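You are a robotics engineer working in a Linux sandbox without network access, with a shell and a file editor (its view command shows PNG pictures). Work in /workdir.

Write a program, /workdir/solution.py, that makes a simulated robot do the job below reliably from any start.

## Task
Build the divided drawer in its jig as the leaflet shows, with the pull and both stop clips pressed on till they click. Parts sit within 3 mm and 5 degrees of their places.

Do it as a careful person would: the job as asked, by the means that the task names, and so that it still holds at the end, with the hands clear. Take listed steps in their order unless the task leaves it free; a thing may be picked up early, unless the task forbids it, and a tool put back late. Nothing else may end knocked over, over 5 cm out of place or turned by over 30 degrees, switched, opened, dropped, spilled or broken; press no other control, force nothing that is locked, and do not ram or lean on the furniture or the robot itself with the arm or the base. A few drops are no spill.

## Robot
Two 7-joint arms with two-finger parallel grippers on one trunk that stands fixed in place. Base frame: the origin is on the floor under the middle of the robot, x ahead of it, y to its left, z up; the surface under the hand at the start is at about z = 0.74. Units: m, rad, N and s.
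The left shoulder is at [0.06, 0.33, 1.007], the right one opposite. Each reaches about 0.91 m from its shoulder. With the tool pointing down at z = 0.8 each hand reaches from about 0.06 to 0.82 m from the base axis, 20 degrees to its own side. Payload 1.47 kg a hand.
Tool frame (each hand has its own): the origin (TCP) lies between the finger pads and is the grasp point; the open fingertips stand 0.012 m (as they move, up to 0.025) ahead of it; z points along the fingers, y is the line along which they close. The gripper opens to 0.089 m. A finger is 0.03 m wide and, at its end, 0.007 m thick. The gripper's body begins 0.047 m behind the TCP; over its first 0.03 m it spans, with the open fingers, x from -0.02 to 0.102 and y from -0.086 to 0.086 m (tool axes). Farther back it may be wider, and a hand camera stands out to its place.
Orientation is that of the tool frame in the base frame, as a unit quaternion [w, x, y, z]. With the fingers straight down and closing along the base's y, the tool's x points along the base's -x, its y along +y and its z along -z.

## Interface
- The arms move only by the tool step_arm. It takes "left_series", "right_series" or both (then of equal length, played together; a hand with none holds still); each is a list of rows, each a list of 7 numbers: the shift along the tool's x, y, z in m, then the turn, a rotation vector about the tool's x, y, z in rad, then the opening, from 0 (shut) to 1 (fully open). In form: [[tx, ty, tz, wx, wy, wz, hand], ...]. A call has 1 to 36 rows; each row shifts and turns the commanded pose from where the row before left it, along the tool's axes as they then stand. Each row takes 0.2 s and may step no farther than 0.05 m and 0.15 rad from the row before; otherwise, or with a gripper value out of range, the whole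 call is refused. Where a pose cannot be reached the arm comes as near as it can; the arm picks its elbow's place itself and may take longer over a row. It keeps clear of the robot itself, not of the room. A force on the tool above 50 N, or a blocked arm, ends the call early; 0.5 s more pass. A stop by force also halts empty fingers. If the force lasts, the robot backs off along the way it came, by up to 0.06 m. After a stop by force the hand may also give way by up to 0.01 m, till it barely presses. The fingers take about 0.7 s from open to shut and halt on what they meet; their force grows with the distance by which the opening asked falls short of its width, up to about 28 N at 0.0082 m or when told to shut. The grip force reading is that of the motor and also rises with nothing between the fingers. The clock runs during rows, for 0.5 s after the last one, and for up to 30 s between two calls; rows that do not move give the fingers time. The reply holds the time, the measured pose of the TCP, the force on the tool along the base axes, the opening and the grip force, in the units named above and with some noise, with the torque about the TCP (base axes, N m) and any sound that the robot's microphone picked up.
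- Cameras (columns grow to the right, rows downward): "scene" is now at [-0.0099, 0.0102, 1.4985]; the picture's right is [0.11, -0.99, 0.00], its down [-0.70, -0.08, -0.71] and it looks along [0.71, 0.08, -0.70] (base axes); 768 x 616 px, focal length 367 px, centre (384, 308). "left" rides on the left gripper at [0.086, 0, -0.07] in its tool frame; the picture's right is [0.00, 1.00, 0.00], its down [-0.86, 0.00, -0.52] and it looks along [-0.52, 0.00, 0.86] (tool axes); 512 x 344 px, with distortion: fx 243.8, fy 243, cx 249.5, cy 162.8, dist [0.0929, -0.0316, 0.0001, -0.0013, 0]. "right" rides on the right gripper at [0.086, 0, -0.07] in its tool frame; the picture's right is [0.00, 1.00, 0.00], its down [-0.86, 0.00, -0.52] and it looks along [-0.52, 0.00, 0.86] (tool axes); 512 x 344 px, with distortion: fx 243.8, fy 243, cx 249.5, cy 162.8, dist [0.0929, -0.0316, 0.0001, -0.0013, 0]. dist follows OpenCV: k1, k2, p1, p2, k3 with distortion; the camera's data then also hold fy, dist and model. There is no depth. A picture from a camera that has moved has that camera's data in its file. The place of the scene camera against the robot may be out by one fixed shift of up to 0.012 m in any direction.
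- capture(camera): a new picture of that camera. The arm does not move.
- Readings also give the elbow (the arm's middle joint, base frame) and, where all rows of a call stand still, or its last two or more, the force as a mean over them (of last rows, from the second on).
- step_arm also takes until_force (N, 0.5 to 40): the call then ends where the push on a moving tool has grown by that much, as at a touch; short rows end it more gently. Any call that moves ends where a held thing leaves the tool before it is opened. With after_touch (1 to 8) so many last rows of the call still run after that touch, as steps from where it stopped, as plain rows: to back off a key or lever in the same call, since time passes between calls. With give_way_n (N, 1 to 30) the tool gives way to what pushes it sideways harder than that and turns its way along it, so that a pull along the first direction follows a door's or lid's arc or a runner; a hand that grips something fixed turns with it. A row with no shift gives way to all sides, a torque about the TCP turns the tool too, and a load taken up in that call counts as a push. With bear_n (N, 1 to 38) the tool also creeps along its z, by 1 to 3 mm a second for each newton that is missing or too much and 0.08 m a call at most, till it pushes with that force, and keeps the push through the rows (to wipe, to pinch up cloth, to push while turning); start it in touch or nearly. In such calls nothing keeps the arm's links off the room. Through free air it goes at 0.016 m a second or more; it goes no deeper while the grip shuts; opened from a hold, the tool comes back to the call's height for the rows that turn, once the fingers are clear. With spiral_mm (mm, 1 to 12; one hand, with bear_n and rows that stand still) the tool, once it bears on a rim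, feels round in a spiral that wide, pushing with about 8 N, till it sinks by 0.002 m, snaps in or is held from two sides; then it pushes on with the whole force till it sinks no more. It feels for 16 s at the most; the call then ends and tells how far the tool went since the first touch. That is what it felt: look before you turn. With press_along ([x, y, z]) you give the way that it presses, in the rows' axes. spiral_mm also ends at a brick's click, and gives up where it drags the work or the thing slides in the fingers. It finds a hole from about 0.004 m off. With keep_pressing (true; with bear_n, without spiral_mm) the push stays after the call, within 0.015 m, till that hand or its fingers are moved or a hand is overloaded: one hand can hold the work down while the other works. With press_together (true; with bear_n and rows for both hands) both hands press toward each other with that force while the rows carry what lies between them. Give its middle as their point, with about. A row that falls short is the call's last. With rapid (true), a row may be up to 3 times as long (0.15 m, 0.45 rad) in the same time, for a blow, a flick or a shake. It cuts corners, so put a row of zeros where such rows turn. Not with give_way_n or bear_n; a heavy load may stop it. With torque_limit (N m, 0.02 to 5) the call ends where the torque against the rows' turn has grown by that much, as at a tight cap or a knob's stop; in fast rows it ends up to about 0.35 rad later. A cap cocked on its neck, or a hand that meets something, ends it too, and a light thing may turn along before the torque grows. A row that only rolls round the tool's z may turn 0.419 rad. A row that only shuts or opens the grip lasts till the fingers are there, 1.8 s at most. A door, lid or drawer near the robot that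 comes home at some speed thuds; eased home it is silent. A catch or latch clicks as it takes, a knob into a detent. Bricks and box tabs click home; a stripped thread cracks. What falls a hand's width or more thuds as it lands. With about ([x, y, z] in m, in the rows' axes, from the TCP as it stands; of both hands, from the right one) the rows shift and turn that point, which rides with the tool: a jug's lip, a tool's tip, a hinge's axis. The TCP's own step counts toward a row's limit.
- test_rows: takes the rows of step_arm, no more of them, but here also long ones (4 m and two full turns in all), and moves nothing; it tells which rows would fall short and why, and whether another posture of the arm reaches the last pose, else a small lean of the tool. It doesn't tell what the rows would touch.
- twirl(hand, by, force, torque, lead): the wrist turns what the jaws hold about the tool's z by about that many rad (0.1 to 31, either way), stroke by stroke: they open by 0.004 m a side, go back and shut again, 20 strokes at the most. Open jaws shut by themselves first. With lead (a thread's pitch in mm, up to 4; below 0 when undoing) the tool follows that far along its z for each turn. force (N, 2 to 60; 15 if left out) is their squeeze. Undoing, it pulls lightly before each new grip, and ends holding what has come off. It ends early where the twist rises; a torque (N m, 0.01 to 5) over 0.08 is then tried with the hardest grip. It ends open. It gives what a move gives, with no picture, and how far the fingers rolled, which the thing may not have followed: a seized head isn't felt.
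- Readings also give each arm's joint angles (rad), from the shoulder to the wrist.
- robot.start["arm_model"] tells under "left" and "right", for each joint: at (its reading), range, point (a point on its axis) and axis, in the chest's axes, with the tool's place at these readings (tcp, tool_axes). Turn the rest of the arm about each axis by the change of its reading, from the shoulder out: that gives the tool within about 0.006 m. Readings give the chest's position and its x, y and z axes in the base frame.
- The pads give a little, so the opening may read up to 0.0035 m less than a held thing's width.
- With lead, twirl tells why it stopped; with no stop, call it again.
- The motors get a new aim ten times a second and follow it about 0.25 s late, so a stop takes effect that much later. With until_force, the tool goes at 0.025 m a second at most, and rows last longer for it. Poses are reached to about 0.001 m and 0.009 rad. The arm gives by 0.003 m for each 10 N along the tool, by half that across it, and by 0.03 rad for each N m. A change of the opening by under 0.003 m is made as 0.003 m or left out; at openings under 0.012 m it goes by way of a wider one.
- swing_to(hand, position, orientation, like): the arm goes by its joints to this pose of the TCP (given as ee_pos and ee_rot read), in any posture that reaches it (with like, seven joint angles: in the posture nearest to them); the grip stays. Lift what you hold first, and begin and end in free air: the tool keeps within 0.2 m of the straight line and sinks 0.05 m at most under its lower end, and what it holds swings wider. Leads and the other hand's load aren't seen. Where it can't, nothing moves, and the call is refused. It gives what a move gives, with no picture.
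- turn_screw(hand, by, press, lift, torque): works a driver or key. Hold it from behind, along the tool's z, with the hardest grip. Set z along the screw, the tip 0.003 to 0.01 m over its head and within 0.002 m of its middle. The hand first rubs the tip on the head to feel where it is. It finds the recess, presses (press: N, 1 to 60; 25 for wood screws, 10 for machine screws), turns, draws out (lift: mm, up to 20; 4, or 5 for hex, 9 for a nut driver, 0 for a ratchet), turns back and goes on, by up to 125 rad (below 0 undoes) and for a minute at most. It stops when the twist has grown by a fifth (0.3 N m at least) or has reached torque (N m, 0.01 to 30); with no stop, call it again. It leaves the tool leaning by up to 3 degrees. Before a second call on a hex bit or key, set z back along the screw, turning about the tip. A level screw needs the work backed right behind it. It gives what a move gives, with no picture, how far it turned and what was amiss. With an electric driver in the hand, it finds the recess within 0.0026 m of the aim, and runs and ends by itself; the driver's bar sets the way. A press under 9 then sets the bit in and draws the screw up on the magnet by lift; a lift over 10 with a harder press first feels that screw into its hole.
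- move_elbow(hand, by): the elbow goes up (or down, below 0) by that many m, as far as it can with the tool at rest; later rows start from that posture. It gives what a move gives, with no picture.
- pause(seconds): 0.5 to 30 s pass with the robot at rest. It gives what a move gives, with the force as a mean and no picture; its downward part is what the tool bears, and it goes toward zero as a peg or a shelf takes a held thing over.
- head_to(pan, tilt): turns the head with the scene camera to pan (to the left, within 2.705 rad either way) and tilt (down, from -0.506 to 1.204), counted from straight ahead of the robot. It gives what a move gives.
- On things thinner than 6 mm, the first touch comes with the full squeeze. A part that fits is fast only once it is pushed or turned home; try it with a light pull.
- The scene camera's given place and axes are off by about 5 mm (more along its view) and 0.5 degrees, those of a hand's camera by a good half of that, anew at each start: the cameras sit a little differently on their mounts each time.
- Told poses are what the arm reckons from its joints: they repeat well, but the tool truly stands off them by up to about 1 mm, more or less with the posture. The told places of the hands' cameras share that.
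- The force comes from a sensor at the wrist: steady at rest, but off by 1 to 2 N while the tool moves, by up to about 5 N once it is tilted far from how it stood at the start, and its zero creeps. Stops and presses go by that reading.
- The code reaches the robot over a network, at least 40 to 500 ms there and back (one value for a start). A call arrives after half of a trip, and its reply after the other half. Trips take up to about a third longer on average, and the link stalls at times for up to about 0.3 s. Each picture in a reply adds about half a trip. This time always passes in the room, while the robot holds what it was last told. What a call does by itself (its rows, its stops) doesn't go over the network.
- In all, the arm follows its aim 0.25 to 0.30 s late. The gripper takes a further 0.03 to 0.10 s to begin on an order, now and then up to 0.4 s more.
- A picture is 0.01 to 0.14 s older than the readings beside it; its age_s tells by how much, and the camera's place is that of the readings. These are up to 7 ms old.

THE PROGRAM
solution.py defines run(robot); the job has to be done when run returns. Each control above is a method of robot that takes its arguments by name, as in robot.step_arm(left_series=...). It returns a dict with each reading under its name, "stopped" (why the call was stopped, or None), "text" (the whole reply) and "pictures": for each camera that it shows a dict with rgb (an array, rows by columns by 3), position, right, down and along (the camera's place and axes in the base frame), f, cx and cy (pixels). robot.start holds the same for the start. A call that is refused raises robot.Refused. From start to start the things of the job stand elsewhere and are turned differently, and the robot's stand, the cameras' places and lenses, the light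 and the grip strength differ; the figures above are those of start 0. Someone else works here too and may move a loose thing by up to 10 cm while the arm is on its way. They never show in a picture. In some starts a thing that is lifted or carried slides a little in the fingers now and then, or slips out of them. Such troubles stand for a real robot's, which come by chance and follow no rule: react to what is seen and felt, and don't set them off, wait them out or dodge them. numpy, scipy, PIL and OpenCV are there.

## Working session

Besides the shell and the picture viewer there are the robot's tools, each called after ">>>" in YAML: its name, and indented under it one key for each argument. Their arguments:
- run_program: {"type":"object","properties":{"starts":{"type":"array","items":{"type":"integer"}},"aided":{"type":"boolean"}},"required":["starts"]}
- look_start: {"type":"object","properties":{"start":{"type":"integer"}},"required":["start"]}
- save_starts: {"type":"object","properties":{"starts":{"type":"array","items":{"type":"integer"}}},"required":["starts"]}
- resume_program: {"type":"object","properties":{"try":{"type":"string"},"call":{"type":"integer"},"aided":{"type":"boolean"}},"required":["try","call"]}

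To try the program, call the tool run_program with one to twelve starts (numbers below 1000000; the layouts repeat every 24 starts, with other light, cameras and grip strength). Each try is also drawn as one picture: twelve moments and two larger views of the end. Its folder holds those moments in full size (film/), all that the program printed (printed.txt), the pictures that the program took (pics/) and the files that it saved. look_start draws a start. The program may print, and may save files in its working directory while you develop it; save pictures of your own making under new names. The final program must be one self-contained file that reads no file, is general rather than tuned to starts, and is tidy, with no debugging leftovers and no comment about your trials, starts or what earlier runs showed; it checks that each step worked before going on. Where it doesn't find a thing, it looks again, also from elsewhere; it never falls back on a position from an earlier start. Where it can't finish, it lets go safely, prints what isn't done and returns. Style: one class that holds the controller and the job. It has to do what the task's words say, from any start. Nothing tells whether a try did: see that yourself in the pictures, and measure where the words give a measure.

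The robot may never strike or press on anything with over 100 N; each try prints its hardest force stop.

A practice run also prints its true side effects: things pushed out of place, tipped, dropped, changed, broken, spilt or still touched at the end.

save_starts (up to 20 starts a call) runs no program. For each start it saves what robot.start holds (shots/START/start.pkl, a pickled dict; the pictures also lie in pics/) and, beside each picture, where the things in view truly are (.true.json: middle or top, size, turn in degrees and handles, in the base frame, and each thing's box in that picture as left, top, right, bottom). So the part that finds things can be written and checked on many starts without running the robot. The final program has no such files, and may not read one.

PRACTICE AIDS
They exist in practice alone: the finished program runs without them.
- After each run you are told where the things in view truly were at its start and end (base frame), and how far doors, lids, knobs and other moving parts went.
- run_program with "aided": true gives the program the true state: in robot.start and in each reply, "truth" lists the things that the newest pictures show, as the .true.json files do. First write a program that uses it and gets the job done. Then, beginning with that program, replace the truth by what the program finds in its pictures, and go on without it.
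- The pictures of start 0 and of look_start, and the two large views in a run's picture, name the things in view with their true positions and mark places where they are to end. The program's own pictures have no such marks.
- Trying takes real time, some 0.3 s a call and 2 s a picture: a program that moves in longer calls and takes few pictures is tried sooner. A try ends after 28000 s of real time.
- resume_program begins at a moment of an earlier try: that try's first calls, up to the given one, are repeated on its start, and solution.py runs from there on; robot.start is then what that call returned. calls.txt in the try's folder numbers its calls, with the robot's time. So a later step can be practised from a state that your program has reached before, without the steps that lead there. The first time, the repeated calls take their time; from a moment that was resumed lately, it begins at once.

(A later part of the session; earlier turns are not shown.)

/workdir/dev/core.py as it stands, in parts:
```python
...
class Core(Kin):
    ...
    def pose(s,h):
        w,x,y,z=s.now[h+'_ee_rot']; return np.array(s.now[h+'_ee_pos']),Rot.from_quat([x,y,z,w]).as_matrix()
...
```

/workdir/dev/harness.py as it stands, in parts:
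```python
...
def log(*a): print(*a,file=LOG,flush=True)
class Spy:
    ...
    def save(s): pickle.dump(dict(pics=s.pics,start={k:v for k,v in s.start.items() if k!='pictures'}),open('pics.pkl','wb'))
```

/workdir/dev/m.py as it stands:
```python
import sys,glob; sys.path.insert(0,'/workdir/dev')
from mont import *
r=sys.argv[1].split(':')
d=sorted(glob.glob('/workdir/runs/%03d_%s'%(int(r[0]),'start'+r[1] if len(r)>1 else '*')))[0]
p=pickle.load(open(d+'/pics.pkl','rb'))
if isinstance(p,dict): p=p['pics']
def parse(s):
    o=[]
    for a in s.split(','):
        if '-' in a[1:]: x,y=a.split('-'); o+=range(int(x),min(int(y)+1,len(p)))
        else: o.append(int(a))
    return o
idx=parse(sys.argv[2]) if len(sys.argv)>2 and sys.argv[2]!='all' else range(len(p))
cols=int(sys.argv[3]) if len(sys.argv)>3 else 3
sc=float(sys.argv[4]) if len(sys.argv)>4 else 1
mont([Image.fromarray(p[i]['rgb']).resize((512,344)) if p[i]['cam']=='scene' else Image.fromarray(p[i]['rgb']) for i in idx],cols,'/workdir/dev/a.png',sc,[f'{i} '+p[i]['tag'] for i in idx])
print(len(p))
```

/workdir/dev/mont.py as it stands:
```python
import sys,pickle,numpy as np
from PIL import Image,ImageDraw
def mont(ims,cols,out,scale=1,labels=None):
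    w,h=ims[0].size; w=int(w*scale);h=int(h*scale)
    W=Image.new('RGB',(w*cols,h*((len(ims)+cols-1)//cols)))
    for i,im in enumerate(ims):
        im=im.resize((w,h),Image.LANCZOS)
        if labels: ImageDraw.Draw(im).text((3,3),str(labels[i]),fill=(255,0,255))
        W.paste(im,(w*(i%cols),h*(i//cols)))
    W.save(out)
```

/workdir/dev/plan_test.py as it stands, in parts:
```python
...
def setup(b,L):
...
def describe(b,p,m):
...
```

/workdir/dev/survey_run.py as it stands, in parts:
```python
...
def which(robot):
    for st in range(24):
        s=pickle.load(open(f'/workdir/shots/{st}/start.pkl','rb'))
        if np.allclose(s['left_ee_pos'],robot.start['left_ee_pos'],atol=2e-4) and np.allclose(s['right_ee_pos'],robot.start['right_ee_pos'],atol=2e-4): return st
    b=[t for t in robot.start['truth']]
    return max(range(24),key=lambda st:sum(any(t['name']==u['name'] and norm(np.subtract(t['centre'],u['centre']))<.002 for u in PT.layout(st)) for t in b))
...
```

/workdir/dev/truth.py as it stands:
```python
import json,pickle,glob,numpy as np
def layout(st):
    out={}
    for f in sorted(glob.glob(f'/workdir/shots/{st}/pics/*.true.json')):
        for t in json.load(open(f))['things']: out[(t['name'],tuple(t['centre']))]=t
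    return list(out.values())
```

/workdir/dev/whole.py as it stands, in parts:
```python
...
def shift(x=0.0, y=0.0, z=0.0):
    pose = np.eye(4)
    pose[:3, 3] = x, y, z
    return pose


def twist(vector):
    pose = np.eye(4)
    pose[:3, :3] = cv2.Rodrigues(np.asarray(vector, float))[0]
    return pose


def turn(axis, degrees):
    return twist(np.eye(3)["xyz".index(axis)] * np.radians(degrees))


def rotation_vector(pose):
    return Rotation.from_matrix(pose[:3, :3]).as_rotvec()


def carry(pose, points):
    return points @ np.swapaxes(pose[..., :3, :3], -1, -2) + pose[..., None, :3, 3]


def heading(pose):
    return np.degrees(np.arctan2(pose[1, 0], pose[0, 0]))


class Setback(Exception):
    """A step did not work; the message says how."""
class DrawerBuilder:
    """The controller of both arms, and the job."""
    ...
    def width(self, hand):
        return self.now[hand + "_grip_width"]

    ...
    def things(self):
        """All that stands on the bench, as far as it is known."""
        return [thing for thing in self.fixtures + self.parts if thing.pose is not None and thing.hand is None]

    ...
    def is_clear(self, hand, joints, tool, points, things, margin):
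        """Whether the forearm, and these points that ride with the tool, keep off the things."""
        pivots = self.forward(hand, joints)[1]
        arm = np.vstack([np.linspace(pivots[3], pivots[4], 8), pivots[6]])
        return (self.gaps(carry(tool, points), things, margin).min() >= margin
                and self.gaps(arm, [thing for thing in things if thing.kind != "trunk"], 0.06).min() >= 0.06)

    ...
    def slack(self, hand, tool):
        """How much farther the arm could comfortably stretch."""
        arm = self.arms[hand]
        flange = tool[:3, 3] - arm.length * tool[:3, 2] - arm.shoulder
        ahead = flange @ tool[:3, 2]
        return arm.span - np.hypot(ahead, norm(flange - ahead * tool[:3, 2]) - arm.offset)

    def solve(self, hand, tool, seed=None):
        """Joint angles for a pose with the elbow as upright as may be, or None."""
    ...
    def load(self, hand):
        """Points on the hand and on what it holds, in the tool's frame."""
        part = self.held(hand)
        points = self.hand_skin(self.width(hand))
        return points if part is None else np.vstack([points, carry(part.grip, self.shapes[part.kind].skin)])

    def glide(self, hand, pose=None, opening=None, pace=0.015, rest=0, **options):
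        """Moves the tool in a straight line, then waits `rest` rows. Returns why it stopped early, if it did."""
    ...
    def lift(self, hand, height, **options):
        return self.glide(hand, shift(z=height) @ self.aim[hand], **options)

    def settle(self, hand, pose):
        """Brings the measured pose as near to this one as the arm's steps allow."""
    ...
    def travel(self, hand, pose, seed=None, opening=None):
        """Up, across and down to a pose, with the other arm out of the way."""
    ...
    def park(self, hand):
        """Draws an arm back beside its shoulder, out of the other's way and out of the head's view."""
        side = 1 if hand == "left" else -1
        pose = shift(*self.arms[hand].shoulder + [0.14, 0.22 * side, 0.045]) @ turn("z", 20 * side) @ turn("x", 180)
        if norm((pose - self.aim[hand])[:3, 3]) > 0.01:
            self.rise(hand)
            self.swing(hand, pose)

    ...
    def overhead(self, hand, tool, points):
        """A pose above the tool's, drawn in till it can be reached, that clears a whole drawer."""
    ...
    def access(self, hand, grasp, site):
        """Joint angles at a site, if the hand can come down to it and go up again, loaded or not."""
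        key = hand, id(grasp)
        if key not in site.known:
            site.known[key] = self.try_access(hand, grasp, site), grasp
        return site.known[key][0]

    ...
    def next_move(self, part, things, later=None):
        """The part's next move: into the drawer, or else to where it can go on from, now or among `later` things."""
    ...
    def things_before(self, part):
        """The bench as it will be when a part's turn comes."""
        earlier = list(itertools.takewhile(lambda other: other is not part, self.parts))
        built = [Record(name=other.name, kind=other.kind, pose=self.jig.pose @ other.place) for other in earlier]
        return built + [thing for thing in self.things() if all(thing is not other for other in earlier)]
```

View /workdir/dev/a.png

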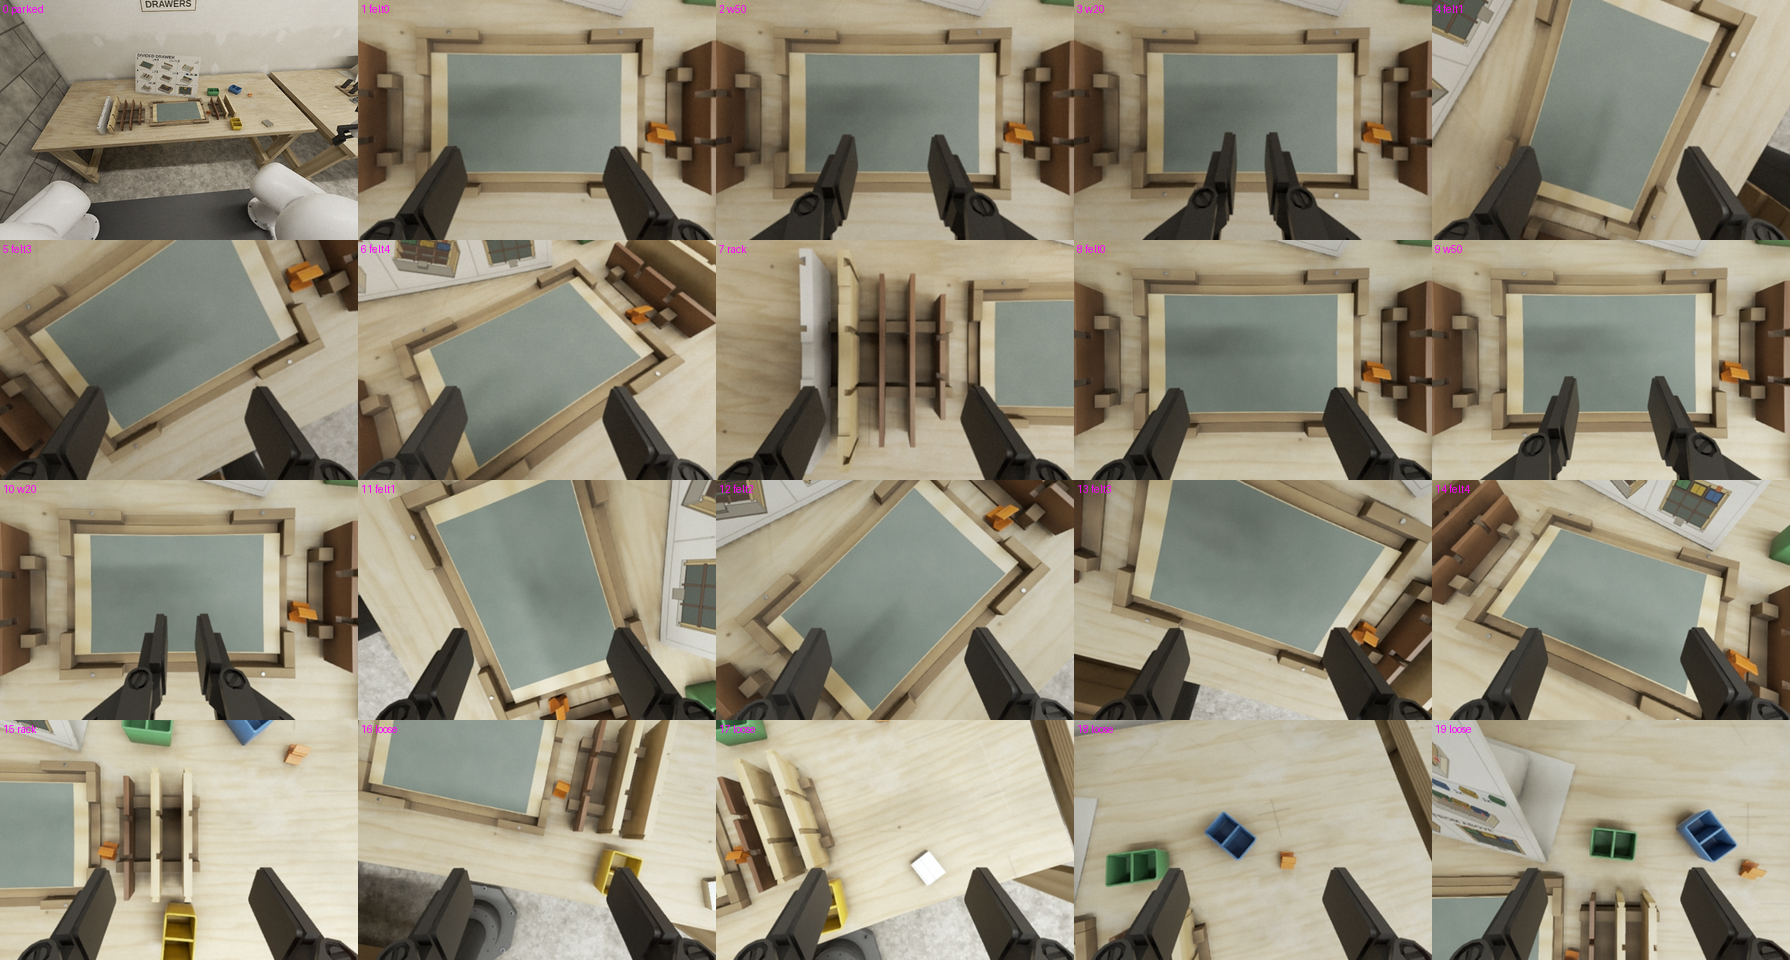

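```bash
cd /workdir; cat > src/m_job.py <<'E'
    # ------------------------------------------------------------------ handling parts

    def take(self, part, move):
        """Picks the part up. Returns False, with nothing touched, if it does not lie as the move was planned."""
        hand, grasp, site = move.hand, move.grasp, move.start
        self.travel(hand, shift(z=site.rise) @ part.pose @ grasp.approach, self.access(hand, grasp, site), grasp.opening)
        self.look_at(part, hand)
        change = inv(site.pose @ grasp.approach) @ part.pose @ grasp.approach
        change = max(norm(change[:3, 3]) / 0.002, norm(rotation_vector(change)) / 0.05)
        if change > 6 or change > 1 and self.access(hand, grasp, self.site(part, part.pose, site.others)) is None:
            return False
        self.settle(hand, shift(z=site.rise) @ part.pose @ grasp.approach)
        above = self.aim[hand]
        blocked = self.lift(hand, -site.rise, pace=0.004, until_force=6)
        if not blocked:
            self.glide(hand, rest=1)
            miss = inv(self.tool(hand)) @ part.pose @ grasp.approach
            self.glide(hand, opening=0, rest=2)
        if blocked or abs(self.width(hand) - grasp.width) > 0.0035:
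            self.glide(hand, opening=grasp.opening, rest=1)
            self.glide(hand, above)
            raise Setback(f"the grasp on the {part.name} failed")
        part.grip = shift(miss[0, 3], 0, miss[2, 3]) @ twist(rotation_vector(miss) * [0, 1, 0]) @ inv(grasp.pose)
        part.hand = hand
        self.lift(hand, site.rise, pace=0.008)
        return True

    def bring(self, part, move, site):
        """Carries the held part to above a site, and sees how it sits in the fingers now."""
        hand = move.hand
        above = shift(z=site.rise) @ site.pose @ inv(part.grip)
        self.travel(hand, self.overhead(hand, shift(z=0.01) @ above, self.load(hand)), self.access(hand, move.grasp, site))
        self.check_hold(part, move)
        self.look_at_held(part)

    def check_hold(self, part, move):
        if abs(self.width(move.hand) - move.grasp.width) > 0.0035 + 0.2 * move.grasp.width:
            part.hand = part.pose = None
            raise Setback(f"the {part.name} slipped out of the fingers")

    def let_go(self, part, move, rest):
        self.glide(move.hand, opening=move.grasp.opening, rest=2)
        part.hand, part.pose = None, rest
        self.lift(move.hand, 0.035, pace=0.01, rest=1)

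    def put_down(self, part, move, site):
        """Sets the held part on the bench, feeling for it."""
        hand = move.hand
        self.bring(part, move, site)
        self.settle(hand, shift(z=0.012) @ site.pose @ inv(part.grip))
        self.lift(hand, -0.013, pace=0.001, until_force=3)
        self.let_go(part, move, site.pose if site.rest is None else site.rest)

    def hops(self, part, seat):
        """Small shifts of a seat at which to feel for the way in, the nearest first."""
        steps = sorted(itertools.product((0, 1, -1, 2, -2), repeat=2), key=lambda step: np.hypot(1.1 * step[0], step[1]))
        level = turn("z", heading(seat))
        return [shift(*level[:3, :2] @ step * MM) @ seat for step in steps]

    def insert(self, part, move):
        """Feels the held part into its seat and pushes it home. Returns whether it went in."""
        hand, entry = move.hand, 0.008
        for attempt in range(3):
            self.settle(hand, shift(z=part.drop + 0.005) @ move.goal.pose @ inv(part.grip))
            self.check_hold(part, move)
            seat = self.look_at_seat(part, move.goal.pose)
            for hop in self.hops(part, seat)[:(5, 9, 21)[attempt]]:
                tool = hop @ inv(part.grip)
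                self.settle(hand, shift(z=part.drop + 0.003) @ tool)
                above = self.aim[hand]
                if self.push_home(part, hand, tool):
                    return True
                self.glide(hand, above, pace=0.008)
        return False

    def push_home(self, part, hand, tool):
        def proud():
            return (self.tool(hand) - tool)[2, 3]
        self.lift(hand, -0.012, pace=0.001, until_force=3)
        if proud() > part.drop - 0.003:
            return False
        if part.kind in ("pull", "clip"):
            self.lift(hand, -proud() - 0.012, pace=0.001, until_force=38)
            self.glide(hand, rest=2)
        else:
            self.lift(hand, -proud() - 0.004, pace=0.003, until_force=10)
        return proud() < 0.0025

    def make_move(self, part, move):
        if not self.take(part, move):
            return
        if not move.final:
            self.put_down(part, move, move.goal)
            return
        self.bring(part, move, move.goal)
        if not self.insert(part, move):
            self.lift(move.hand, 0.005)
            self.put_down(part, move, move.start)
            raise Setback(f"the {part.name} did not go in")
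        if move.goal.slant:
            self.set_upright(part, move)
        self.let_go(part, move, move.goal.rest)
        part.done = self.is_seated(part, move.hand)

    def set_upright(self, part, move):
        """Nudges a wall that was set in aslant upright, with the back of the near finger as the fingers open."""
        hand, start = move.hand, self.aim[move.hand]
        self.glide(hand, opening=move.grasp.width + 0.004, rest=1)
        outward = -move.goal.rest[:3, 1]
        axis = np.cross(outward, [0, 0, 1])
        way = 0.037 * np.radians(move.goal.slant) + 0.012
        for extra in range(0, 16):
            end = twist(axis * np.radians(extra)) @ start
            end[:3, 3] = start[:3, 3] + outward * (way - 0.025 * np.radians(extra)) + [0, 0, 0.003]
            if min(self.slack(hand, end), self.slack(hand, shift(z=0.035) @ end)) > -0.003:
                break
        self.glide(hand, opening=move.grasp.width + 0.024, rest=1)
        self.glide(hand, end, pace=0.002, until_force=4)
        move.grasp.opening = self.opening[hand]

    # ------------------------------------------------------------------ the job

    def fit(self, part):
        """Moves a part on, by as many moves as it takes, till it sits in the drawer."""
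        trouble = None
        for _ in range(14):
            try:
                if part.pose is None:
                    self.find(part)
                move = self.next_move(part, self.things())
                if move is None:
                    raise Setback(f"no hand gets at the {part.name}")
                self.make_move(part, move)
            except (Setback, self.robot.Refused) as setback:
                trouble = setback
                self.recover(part, setback)
            if part.done:
                return
        raise Setback(trouble or f"the {part.name} would not sit right")

    def clear_the_way(self):
        """Shifts beforehand the loose parts that the growing drawer would put out of reach."""
        for part in self.parts:
            if part.kind not in PANELS and part.pose is not None:
                later = self.things_before(part)
                for _ in range(3):
                    move = not self.next_move(part, later) and self.next_move(part, self.things(), later)
                    if not move:
                        break
                    self.make_move(part, move)

E
cat > dev/aided.py <<'E'
import sys; sys.path.insert(0,'/workdir/dev')
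from harness import *
import plan_test as PT
from survey_run import which
NAME={'front':'drawer front','back':'drawer back','side':'drawer side','short divider':'short divider','long divider':'long divider','bin':'drawer bin','pull':'edge pull','clip':'stop clip'}
class Aided(DrawerBuilder):
    def cap(s,c,tag):
        s.robot.tag=tag; r=s.robot.capture(camera=c); p=s.robot.pics[-1]
        p['world']=[(t.name,t.kind,t.pose,t.hand,getattr(t,'grip',None)) for t in s.fixtures+s.parts]; p['tool']=None if c=='scene' else s.tool(c)
        return r['truth']
    def near(s,part,truth,c):
        L=[t for t in truth if t['name']==NAME[part.kind]]
        t=min(L,key=lambda t:norm(t['centre']-c)) if L else None
        return t
    def centre(s,part,pose): return carry(pose,s.shapes[part.kind].middle[None])[0]
    def from_truth(s,part,t,like):
        T=turn('z',t['yaw']+(180 if part.kind in('back','side') else 0))@turn('x',t['tilt'] if part.kind=='clip' else 0)@shift(*-s.shapes[part.kind].middle)
        T=shift(*t['centre'])@T
        if part.kind in SYMMETRIC and T[2,2]>.9 and like is not None and T[:3,0]@like[:3,0]<0: T=T@turn('z',180)
        if part.kind not in PANELS and t['centre'][2]<.77: T=shift(z=s.bench-carry(T,s.shapes[part.kind].skin)[:,2].min())@T
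        return T
    def look_at(s,part,hand):
        c=s.centre(part,part.pose); t=s.near(part,s.cap(hand,'at '+part.name),c)
        log('   truth',t and (t['centre'],t['yaw'],t['tilt']),'expected',c*1e3,round(heading(part.pose)))
        if t is None or norm(t['centre']-c)>.12 : part.pose=None; raise Setback('not seen')
        part.pose=s.from_truth(part,t,part.pose)
    def find(s,part):
        for h in HANDS: s.park(h)
        L=[t for t in s.cap('scene','find '+part.name) if t['name']==NAME[part.kind]]
        L=[t for t in L if not any(o is not part and o.kind==part.kind and o.pose is not None and norm(s.centre(o,o.pose)-t['centre'])<.015 for o in s.parts)]
        log('   find',L)
        if not L or (L[0]['tilt']>10 and part.kind!='clip'): raise KeyError('lost')
        part.pose=s.from_truth(part,L[0],None)
    def look_at_held(s,part,tag='held '):
        T=s.tool(part.hand); c=s.centre(part,T@part.grip); t=s.near(part,s.cap(part.hand,tag+part.name),c)
        if t is None: log('   held not seen'); return
        d=(t['centre']-c)@T[:3,:3]; log('   held off',d*1e3,t['yaw'],t['tilt'],'exp',round(heading(T@part.grip),1))
        if norm(d)>.0018: part.grip=shift(d[0],0,d[2])@part.grip
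    def look_at_seat(s,part,seat):
        s.look_at_held(part,'seat '); return seat
    def is_seated(s,part,hand):
        c=s.centre(part,part.pose); t=s.near(part,s.cap(hand,'done '+part.name),c)
        log('DONE',part.name,t and (np.round((t['centre']-c)*1e3,1),t['yaw'],t['tilt']),'t%.0f'%s.now['time']); return True
    def recover(s,part,why):
        log('SETBACK',part.name,why); s.fails=getattr(s,'fails',0)+1
        if s.fails>3 or part.hand or 'no hand' in str(why): raise KeyError('give up')
    def make_move(s,part,move):
        log('MOVE',part.name,PT.describe(s,part,move)); DrawerBuilder.make_move(s,part,move)
LEAF={}
def begin(robot,st=None):
    R=Spy(robot)
    if st is None: st=which(robot)
    else: s0=pickle.load(open(f'/workdir/shots/{st}/start.pkl','rb')); R.start={**s0,**R.start}
    b=Aided(R); log('layout',st); PT.setup(b,PT.layout(st)); return R,b
def look_round(b):
    for h in HANDS: b.park(h)
    b.now=b.robot.head_to(pan=-0.1,tilt=0.85); T=b.cap('scene','parked')
    def leaf(T):
        for t in T:
            if t['name']=='drawer leaflet':
                log('leaflet',t['centre'],t['yaw']); [f for f in b.fixtures if f.kind=='leaflet'][0].pose=shift(*t['centre'][:2],.74)@turn('z',t['yaw'])@shift(y=-.0965)@turn('x',-29)
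    leaf(T); J=b.jig.pose
    def view(h,target,az,lean,dist,tag):
        for l in (lean,lean+10,lean+20,lean+30):
            T=turn('z',az)@turn('y',-l)@turn('x',180); along=T[:3,:3]@[-.5168,0,.8561]
            T[:3,3]=np.array(target)-dist*along-T[:3,:3]@[.086,0,-.07]
            if b.solve(h,T) is not None and b.is_clear(h,b.solve(h,T),T,b.load(h),b.things(),.02):
                try: b.travel(h,T)
                except (Setback,b.robot.Refused) as e: log('FAIL',tag,e); return
                b.glide(h,rest=1); leaf(b.cap(h,tag)); return
    for h,sg in(('right',-1),('left',1)):
        c=J[:3,3]+[0,0,.0137]; d=c-b.arms[h].shoulder; az=np.degrees(np.arctan2(d[1],d[0]))
        view(h,c,0,31,.26,'felt0')
        for w in(.05,.02): b.glide(h,opening=w,rest=2); b.cap(h,'w%d'%(w*1e3))
        b.glide(h,opening=FULL_OPENING,rest=2)
        view(h,c,-sg*70,20,.24,'felt1'); view(h,c,sg*45,35,.24,'felt2'); view(h,c+[-.03,0,0],az,0,.24,'felt3')
        view(h,c+[0,sg*.30,.03],0,31,.27,'rack')
def run(robot,only=None):
    R,b=begin(robot)
    try:
        look_round(b); b.clear_the_way()
        for p in b.parts: b.fit(p)
        for h in HANDS: b.park(h)
        b.cap('scene','end')
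    except Exception: log(traceback.format_exc()); print('ERR')
    R.save()
E
cat > solution.py <<'E'
import sys; sys.path.insert(0,'/workdir/dev')
from aided import *
def run(robot):
    R,b=begin(robot,10)
    for p in b.parts[:8]: p.pose=b.jig.pose@p.place; p.done=True
    try:
        for p in b.parts[8:]: b.fit(p)
        for h in HANDS: b.park(h)
    except Exception: log(traceback.format_exc()); print('ERR')
    R.save()
E
python3 -c "
import sys; sys.path.insert(0,'dev'); import aided"; tail -3 runs/011_start10/calls.txt
```

```text
161 290.1 s step_arm
162 291.6 s step_arm
163 294.4 s swing_to
```

>>> resume_program:
  try: "011_start10"
  call: 163
  aided: true

```text
start 10: the program ran to its end; ended at 595 s after 192 calls; force stops 0; side effects: none; picture: runs/013_start10/film.png
truly, at the start (base frame, m): drawer front middle [0.45, 0.345, 0.778], turned 0.0 degrees; drawer back middle [0.45, 0.295, 0.778], turned 0.0 degrees; drawer side middle [0.46, -0.338, 0.774], turned 0.0 degrees; short divider middle [0.455, 0.152, 0.765], turned 0.0 degrees; long divider middle [0.45, 0.245, 0.765], turned 0.0 degrees; drawer side middle [0.46, -0.385, 0.774], turned 0.0 degrees; short divider middle [0.455, -0.292, 0.765], turned 0.0 degrees; long divider middle [0.45, 0.198, 0.765], turned 0.0 degrees; drawer bin middle [0.522, -0.573, 0.762], turned 71.0 degrees; drawer bin middle [0.76, -0.309, 0.762], turned -20.0 degrees; drawer bin middle [0.405, -0.491, 0.762], turned -11.0 degrees; stop clip middle [0.64, -0.354, 0.75], turned 159.0 degrees; stop clip middle [0.28, -0.015, 0.75], turned -58.0 degrees; edge pull middle [0.293, -0.231, 0.747], turned 134.0 degrees; drawer bottom middle [0.46, -0.07, 0.747], turned -90.0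 degrees; drawer leaflet middle [0.793, 0.058, 0.873], turned -84.0 degrees
truly, at the end (base frame, m): drawer front middle [0.363, -0.071, 0.781], turned -90.0 degrees; drawer back middle [0.557, -0.07, 0.781], turned -90.0 degrees; drawer side middle [0.46, 0.064, 0.784], turned 0.0 degrees; short divider middle [0.46, -0.027, 0.775], turned 0.0 degrees; long divider middle [0.429, -0.071, 0.775], turned -90.0 degrees; drawer side middle [0.46, -0.204, 0.784], turned -180.0 degrees; short divider middle [0.46, -0.115, 0.775], turned 0.0 degrees; long divider middle [0.492, -0.071, 0.775], turned -90.0 degrees; drawer bin middle [0.524, 0.019, 0.776], turned 90.0 degrees; drawer bin middle [0.524, -0.069, 0.776], turned 90.0 degrees; drawer bin middle [0.523, -0.157, 0.776], turned 90.0 degrees; stop clip middle [0.557, -0.16, 0.816], turned 90.0 degrees; stop clip middle [0.558, 0.02, 0.816], turned 90.0 degrees; edge pull middle [0.354, -0.071, 0.809], turned -90.0 degrees
```

```bash
cd /workdir; grep -vE '^[0-9]+ (step_|swing)[^{]*w[0-9.]+ *$' runs/013_start10/log.txt | cut -c1-200 | sed -n '1,200p' | grep -v ' pic '
```

```text
layout 10
MOVE green bin R0
   truth ([0.522, -0.573, 0.762], 71.0, 0) expected [ 522. -573.  762.] 71
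5 step_ r 9 t303 [ 522.1 -572.9  782.4] F [-0.6  0.3  0.2] w17.9 {'until_force': 6}
   held off [-0.1 -0.5 -0.5] 90.0 0 exp 89.8
   held off [0.8 0.  0.1] 90.0 0 exp 89.8
16 step_ r 12 t318 [522.8  17.7 849. ] F [-0.3  0.3 -0.5] w3.9 {'until_force': 3}
17 step_ r 19 t322 [523.8  18.5 796.6] F [0.2 0.  6.1] w3.9 {'until_force': 10}
DONE green bin (array([1.8, 1.3, 0.3]), 90.0, 0) t326
MOVE yellow bin R0
   truth ([0.76, -0.309, 0.762], -20.0, 0) expected [ 760. -309.  762.] -20
28 step_ r 9 t338 [ 759.9 -309.5  783.3] F [-0.3 -0.1 -0.2] w17.9 {'until_force': 6}
   held off [-0.8  0.5  0.5] 90.0 0 exp 89.9
   held off [-0.9 -0.3  0. ] 90.0 0 exp 89.9
40 step_ r 12 t354 [522.7 -69.9 847.9] F [ 0.1 -0.1 -0.8] w3.9 {'until_force': 3}
41 step_ r 19 t359 [523.2 -69.4 797.1] F [-0.8 -0.2  6.3] w3.9 {'until_force': 10}
DONE yellow bin (array([1.8, 1. , 0.3]), 90.0, 0) t362
MOVE blue bin R0
   truth ([0.405, -0.491, 0.762], -11.0, 0) expected [ 405. -491.  762.] -11
51 step_ r 9 t372 [ 405.  -491.1  782.1] F [-0.3  0.  -0.2] w17.9 {'until_force': 6}
   held off [-0.2  0.7 -0.1] 90.0 0 exp 89.9
   held off [ 0.1 -0.2  0.5] 90.0 0 exp 89.8
63 step_ r 12 t387 [ 522.6 -157.8  848.4] F [-0.1  0.  -0.5] w3.9 {'until_force': 3}
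64 step_ r 19 t392 [ 523.1 -157.3  796.2] F [0.1 0.  0.5] w3.9 {'until_force': 10} STOP:touch
DONE blue bin (array([0.8, 0.7, 0.3]), 90.0, 0) t395
MOVE pull L10
   truth ([0.293, -0.231, 0.747], 134.0, 0) expected [ 293. -231.  747.] 134
76 step_ l 9 t413 [ 290.7 -229.   768. ] F [-1.  -1.  -0.2] w56.0 {'until_force': 6}
   held off [-0.1 -0.7 -0.1] -90.0 0 exp -90.2
   held off [-0.5 -0.4  0. ] -90.0 0 exp -90.1
89 step_ l 12 t431 [353.7 -73.2 833.7] F [0.  0.2 0.3] w42.3 {'until_force': 3}
90 step_ l 17 t435 [353.7 -74.7 828.9] F [-6.1  9.8 24.8] w42.3 {'until_force': 38}
DONE pull (array([ 0.7, -1. ,  1. ]), -90.0, 0) t440
MOVE left clip L60>-39w24@180,92
   truth ([0.28, -0.015, 0.75], -58.0, 119) expected [280. -15. 750.] -58
102 step_ l 9 t452 [264.  -25.3 768.7] F [-1.2 -0.5  0.3] w36.4 {'until_force': 6}
   held off [ 0.1  0.4 -0.2] 0.0 20 exp 0.2
112 step_ l 13 t467 [640.1  21.  772.6] F [-1.9 -2.3 -1.5] w24.1 {'until_force': 3}
MOVE left clip R0
   truth ([0.64, 0.007, 0.754], 0.0, 0) expected [640.   0. 754.] 0
123 step_ r 9 t488 [639.6   6.7 780.3] F [-0.6  0.3  0.3] w36.1 {'until_force': 6}
   held off [-0.3  0.4 -0.1] 90.0 0 exp 89.9
   held off [-0.3 -0.2  0. ] 90.0 0 exp 89.9
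134 step_ r 12 t503 [557.3  19.2 847. ] F [-0.4  0.3  0.2] w24.1 {'until_force': 3}
135 step_ r 18 t507 [558.2  20.2 842.7] F [-5.5 -3.6 17.6] w24.1 {'until_force': 38}
DONE left clip (array([0., 1., 1.]), 90.0, 0) t512
MOVE right clip R60>-39w24@180,48
   truth ([0.64, -0.354, 0.75], 159.0, 119) expected [ 640. -354.  750.] 159
147 step_ r 9 t524 [ 646.7 -336.4  770.3] F [-0.5  0.4  0. ] w36.1 {'until_force': 6}
   held off [ 0.2 -0.4  0. ] -180.0 20 exp -180.0
160 step_ r 13 t544 [640.1 -22.1 772.7] F [-0.4 -0.6  0.1] w24.1 {'until_force': 3}
MOVE right clip L10
   truth ([0.64, -0.007, 0.754], -180.0, 0) expected [640.   0. 754.] 180
171 step_ l 9 t563 [639.8 -10.5 783. ] F [0.  0.2 0.5] w36.4 {'until_force': 6}
   held off [-0.4  0.   0.5] 90.0 0 exp 90.2
   held off [ 0.1 -0.5  0.1] 90.0 0 exp 90.2
184 step_ l 12 t580 [ 553.1 -159.3  849.3] F [-0.5 -0.7  0. ] w24.1 {'until_force': 3}
185 step_ l 18 t584 [ 554.  -160.   845.2] F [-3.2  2.7 15.1] w24.1 {'until_force': 38}
DONE right clip (array([ 0., -1.,  1.]), 90.0, 0) t589
```

View /workdir/runs/013_start10/film.png

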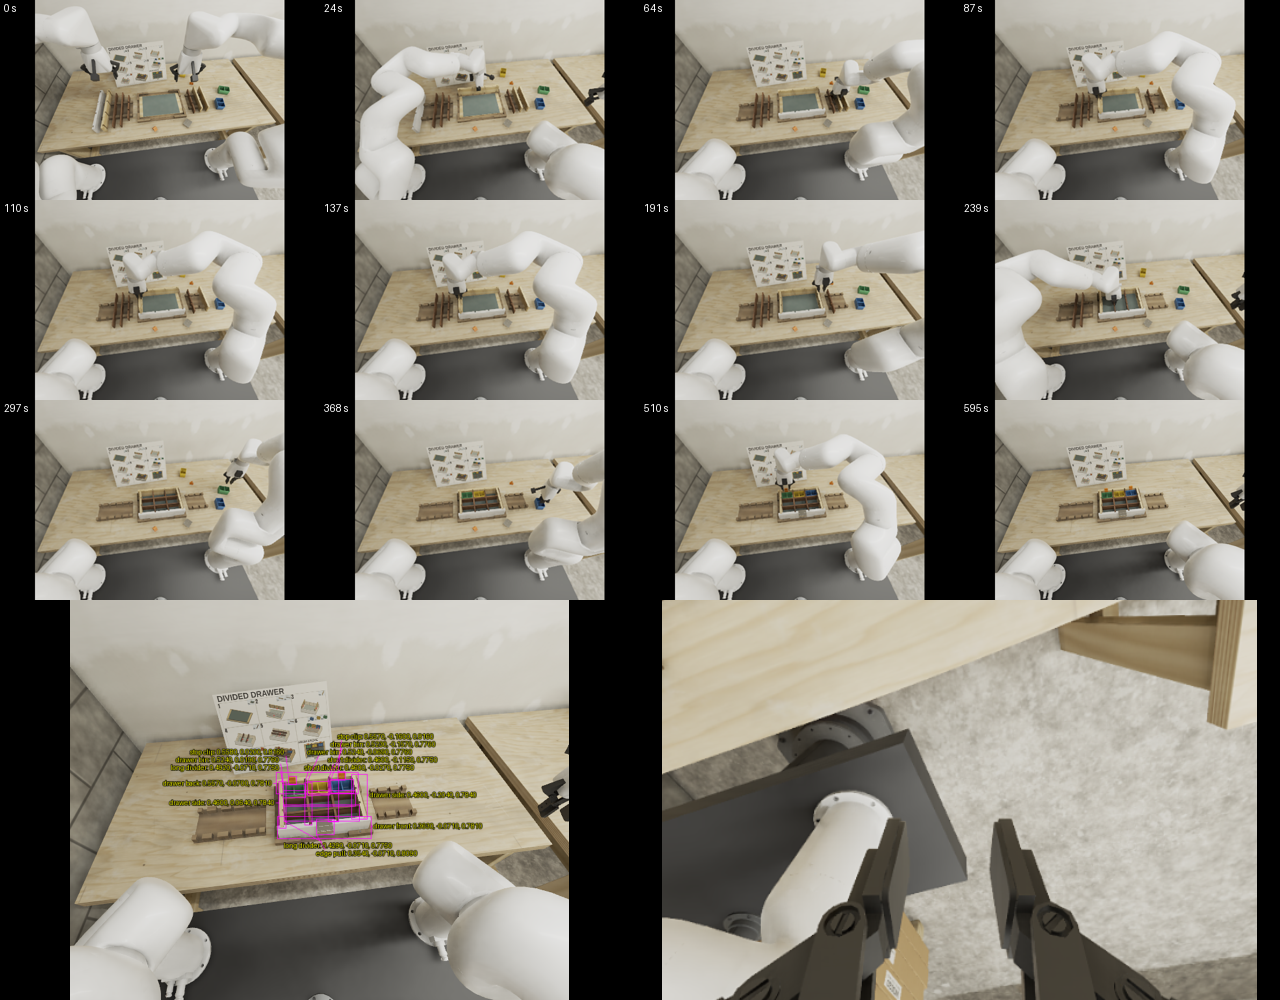

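```bash
cd /workdir; grep -E '^(8[5-9]|9[0-2]|13[1-7]|18[2-7]) ' runs/013_start10/log.txt | cut -c1-150; sed -n '248,256p' runs/013_start10/calls.txt; tail -2 runs/013_start10/calls.txt; python3 dev/m.py 13 12-31 5 0.7
```

```text
85 step_ l 3 t426 [353.2 -74.  848.3] F [-0.2  0.3  0.1] w42.3 
86 step_ l 3 t427 [353.4 -72.7 848.3] F [-0.2  0.3  0.1] w42.3 
87 pic 14 left seat pull
88 step_ l 3 t428 [353.3 -72.9 846.2] F [-0.1  0.2  0.1] w42.3 
89 step_ l 12 t431 [353.7 -73.2 833.7] F [0.  0.2 0.3] w42.3 {'until_force': 3}
90 step_ l 17 t435 [353.7 -74.7 828.9] F [-6.1  9.8 24.8] w42.3 {'until_force': 38}
91 step_ l 3 t436 [353.7 -74.7 828.8] F [-5.9  9.6 24.8] w42.3 
92 step_ l 3 t439 [353.7 -74.3 829.9] F [-0.   0.1  0.6] w56.3 
131 step_ r 4 t498 [557.2  18.7 861. ] F [-0.8  0.4  0.3] w24.1 
132 pic 20 right seat left clip
133 step_ r 3 t500 [557.2  18.8 859.1] F [-0.2  0.1  0.1] w24.1 
134 step_ r 12 t503 [557.3  19.2 847. ] F [-0.4  0.3  0.2] w24.1 {'until_force': 3}
135 step_ r 18 t507 [558.2  20.2 842.7] F [-5.5 -3.6 17.6] w24.1 {'until_force': 38}
136 step_ r 3 t508 [558.5  20.2 842.7] F [-4.9 -3.4 17.5] w24.1 
137 step_ r 3 t510 [558.1  20.  843. ] F [-0.5 -0.2  0.5] w36.1 
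182 pic 26 left seat right clip
183 step_ l 3 t577 [ 553.4 -159.3  861. ] F [-0.8 -0.6 -0.2] w24.1 
184 step_ l 12 t580 [ 553.1 -159.3  849.3] F [-0.5 -0.7  0. ] w24.1 {'until_force': 3}
185 step_ l 18 t584 [ 554.  -160.   845.2] F [-3.2  2.7 15.1] w24.1 {'until_force': 38}
186 step_ l 3 t586 [ 554.  -160.1  845.2] F [-3.2  2.7 15.1] w24.1 
187 step_ l 3 t587 [ 554.3 -160.2  845.5] F [-0.8 -0.7 -0. ] w36.1 
248 425.6 s step_arm
249 426.8 s step_arm
250 426.9 s capture
251 428.1 s step_arm
252 431.1 s step_arm
253 435.1 s step_arm
254 436.3 s step_arm
255 438.6 s step_arm
256 440.1 s step_arm
354 592.6 s swing_to
355 594.7 s swing_to
28
```

View /workdir/dev/a.png

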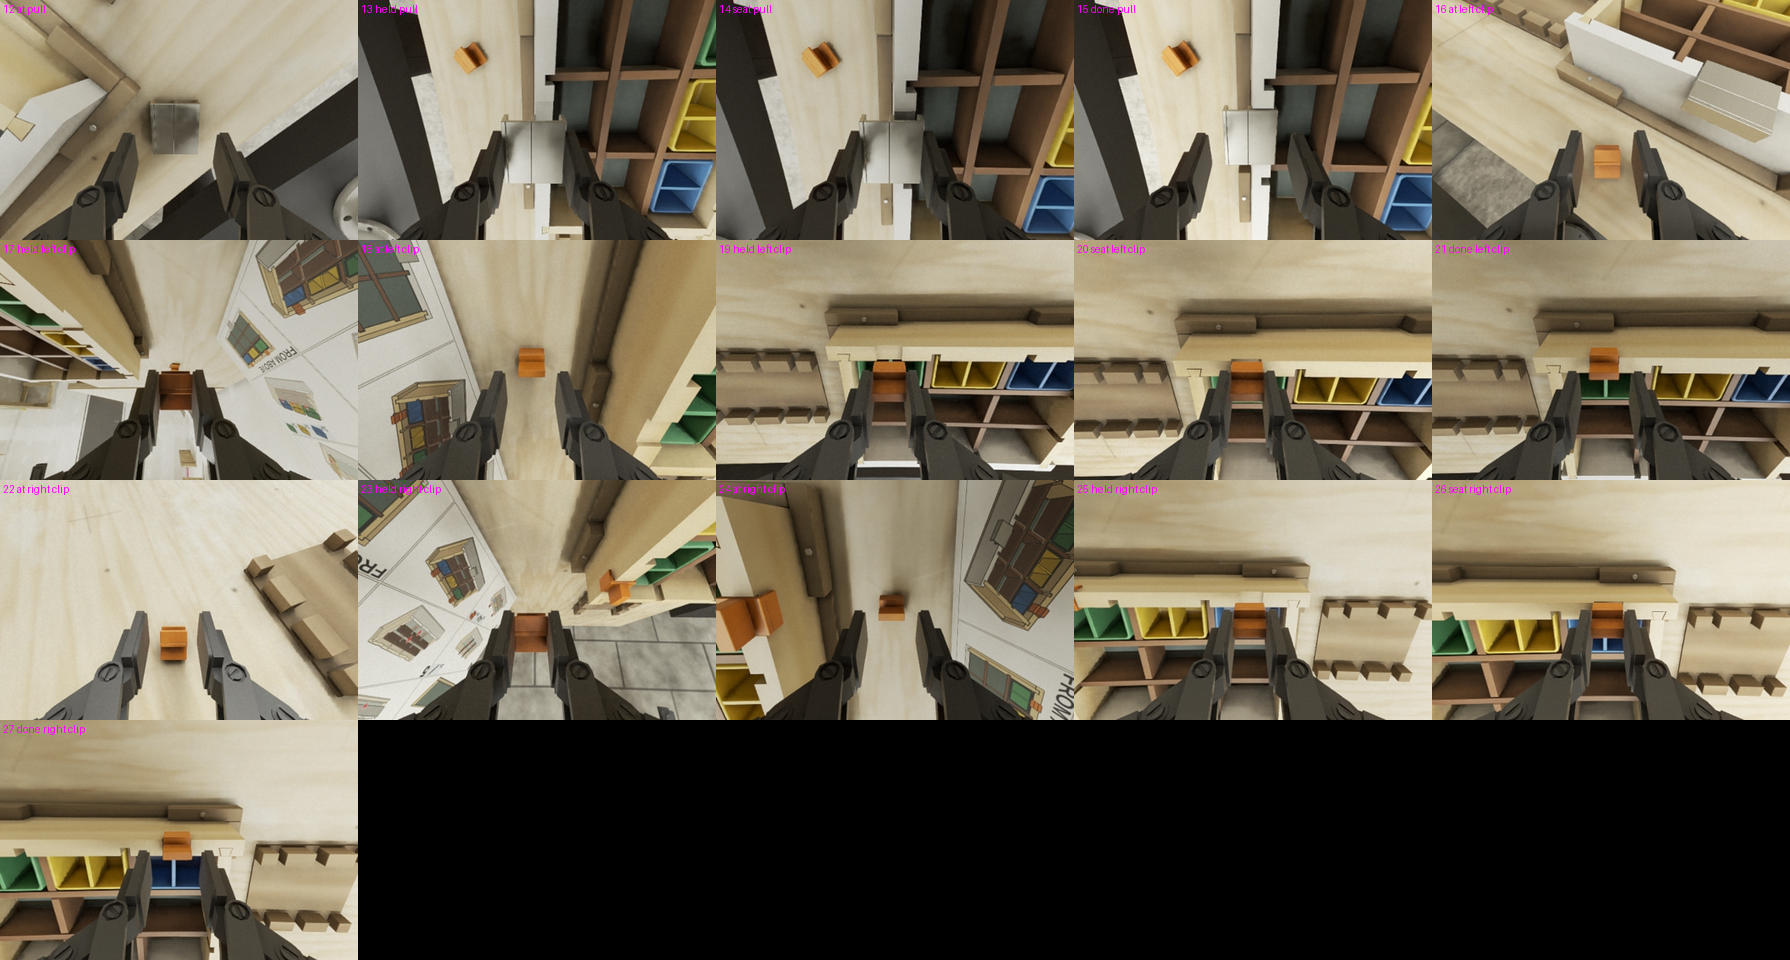

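```bash
cd /workdir; cat > solution.py <<'E'
import numpy as np
def run(robot):
    def show(r,tag):
        print(tag,np.round(np.array(r['left_ee_pos'])*1e3,1),r['left_ft_force'],r['stopped'],[l for l in r['text'].split('\n') if not l.startswith(('left_','right_','time','chest','head pan'))],[k for k in r if 'ound' in k or 'hear' in k])
    c,s=np.cos(np.radians(10)),np.sin(np.radians(10))
    for i in range(12):
        r=robot.step_arm(left_series=[[-s*.001,0,c*.001,0,0,0,0]]*2); show(r,i)
        if r['stopped']: break
    print(r['text'][-900:])
E
```

```text
(no output)
```

>>> resume_program:
  try: "013_start10"
  call: 252
  aided: true

```text
start 10: the program ran to its end; ended at 443 s after 12 calls; force stops 0; side effects: dw pull is still touched; picture: runs/014_start10/film.png
truly, at the start (base frame, m): drawer front middle [0.45, 0.345, 0.778], turned 0.0 degrees; drawer back middle [0.45, 0.295, 0.778], turned 0.0 degrees; drawer side middle [0.46, -0.338, 0.774], turned 0.0 degrees; short divider middle [0.455, 0.152, 0.765], turned 0.0 degrees; long divider middle [0.45, 0.245, 0.765], turned 0.0 degrees; drawer side middle [0.46, -0.385, 0.774], turned 0.0 degrees; short divider middle [0.455, -0.292, 0.765], turned 0.0 degrees; long divider middle [0.45, 0.198, 0.765], turned 0.0 degrees; drawer bin middle [0.522, -0.573, 0.762], turned 71.0 degrees; drawer bin middle [0.76, -0.309, 0.762], turned -20.0 degrees; drawer bin middle [0.405, -0.491, 0.762], turned -11.0 degrees; stop clip middle [0.64, -0.354, 0.75], turned 159.0 degrees; stop clip middle [0.28, -0.015, 0.75], turned -58.0 degrees; edge pull middle [0.293, -0.231, 0.747], turned 134.0 degrees; drawer bottom middle [0.46, -0.07, 0.747], turned -90.0 degrees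; drawer leaflet middle [0.793, 0.058, 0.873], turned -84.0 degrees
truly, at the end (base frame, m): drawer front middle [0.363, -0.071, 0.781], turned -90.0 degrees; drawer back middle [0.557, -0.07, 0.781], turned -90.0 degrees; drawer side middle [0.46, 0.064, 0.784], turned 0.0 degrees; short divider middle [0.46, -0.027, 0.775], turned 0.0 degrees; long divider middle [0.429, -0.071, 0.775], turned -90.0 degrees; drawer side middle [0.46, -0.204, 0.784], turned -180.0 degrees; short divider middle [0.46, -0.115, 0.775], turned 0.0 degrees; long divider middle [0.492, -0.07, 0.775], turned -90.0 degrees; drawer bin middle [0.524, 0.019, 0.776], turned 90.0 degrees; stop clip middle [0.64, -0.354, 0.75], turned 159.0 degrees; stop clip middle [0.28, -0.015, 0.75], turned -58.0 degrees; edge pull middle [0.354, -0.071, 0.808], turned -90.0 degrees; drawer bottom middle [0.46, -0.07, 0.747], turned -90.0 degrees
0 [353.4 -73.1 832.6] [0.1, 0.0, 0.4] None ["left joints allow a turn about the tool's z of: [6.283, -0.524]"] []
1 [353.7 -73.2 830.3] [0.1, 0.2, 0.3] None ["left joints allow a turn about the tool's z of: [6.283, -0.524]"] []
2 [353.4 -74.  830. ] [-0.8, 1.4, 4.4] None ["left joints allow a turn about the tool's z of: [6.283, -0.524]"] []
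3 [353.4 -74.1 829.9] [-0.8, 2.9, 8.1] None ["left joints allow a turn about the tool's z of: [6.283, -0.524]"] []
4 [353.5 -74.2 829.9] [-1.9, 4.6, 12.1] None ["left joints allow a turn about the tool's z of: [6.283, -0.524]"] []
5 [353.5 -74.3 829.8] [-3.2, 6.3, 16.1] None ["left joints allow a turn about the tool's z of: [6.283, -0.524]"] []
6 [353.5 -74.4 829.7] [-4.4, 8.0, 20.1] None ["left joints allow a turn about the tool's z of: [6.283, -0.524]"] []
7 [353.8 -74.6 829.4] [-5.5, 9.7, 23.5] None ["left joints allow a turn about the tool's z of: [6.283, -0.524]"] []
8 [353.8 -74.8 828.3] [-5.9, 10.4, 25.4] None ["left joints allow a turn about the tool's z of: [6.283, -0.524]"] []
9 [353.7 -74.5 826.8] [-5.5, 10.4, 26.2] None ["left joints allow a turn about the tool's z of: [6.283, -0.524]", 'heard: snap'] ['heard']
10 [353.7 -75.4 823.8] [-5.3, 8.8, 25.2] None ["left joints allow a turn about the tool's z of: [6.283, -0.524]"] []
11 [353.8 -75.5 823.5] [-5.7, 9.0, 26.6] None ["left joints allow a turn about the tool's z of: [6.283, -0.524]"] []
time: 442.9
left_ee_pos: [0.3538, -0.0755, 0.8235]
left_ee_rot: [-0.061, 0.705, 0.704, 0.064]
left_ft_force: [-5.7, 9.0, 26.6]
left_ft_torque: [0.24, 0.19, 0.04]
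left_grip_width: 0.0423
left_grip_force: 27.9
left_joint angles: [0.998, 0.389, -0.017, 1.943, -0.115, 0.956, 2.625]
left_elbow: [0.1469, 0.196, 1.2579]
right_ee_pos: [0.1995, -0.5498, 1.0526]
right_ee_rot: [-0.002, 0.985, -0.174, 0.001]
right_ft_force: [-0.2, 0.1, 0.1]
right_ft_torque: [-0.03, -0.04, 0.0]
right_grip_width: 0.0179
right_grip_force: 0.1
right_joint angles: [-0.946, -0.759, -0.04, 2.428, -0.024, 1.473, -0.625]
right_elbow: [-0.0371, -0.1979, 1.256]
left joints allow a turn about the tool's z of: [6.283, -0.524]
chest position: [-0.0004, 0.0003, 1.007]
chest axes: [[1.0, 0.0, 0.0004], [0.0, 1.0, -0.0003], [-0.0004, 0.0003, 1.0]]
head pan, tilt: [-0.133, 0.958]
```

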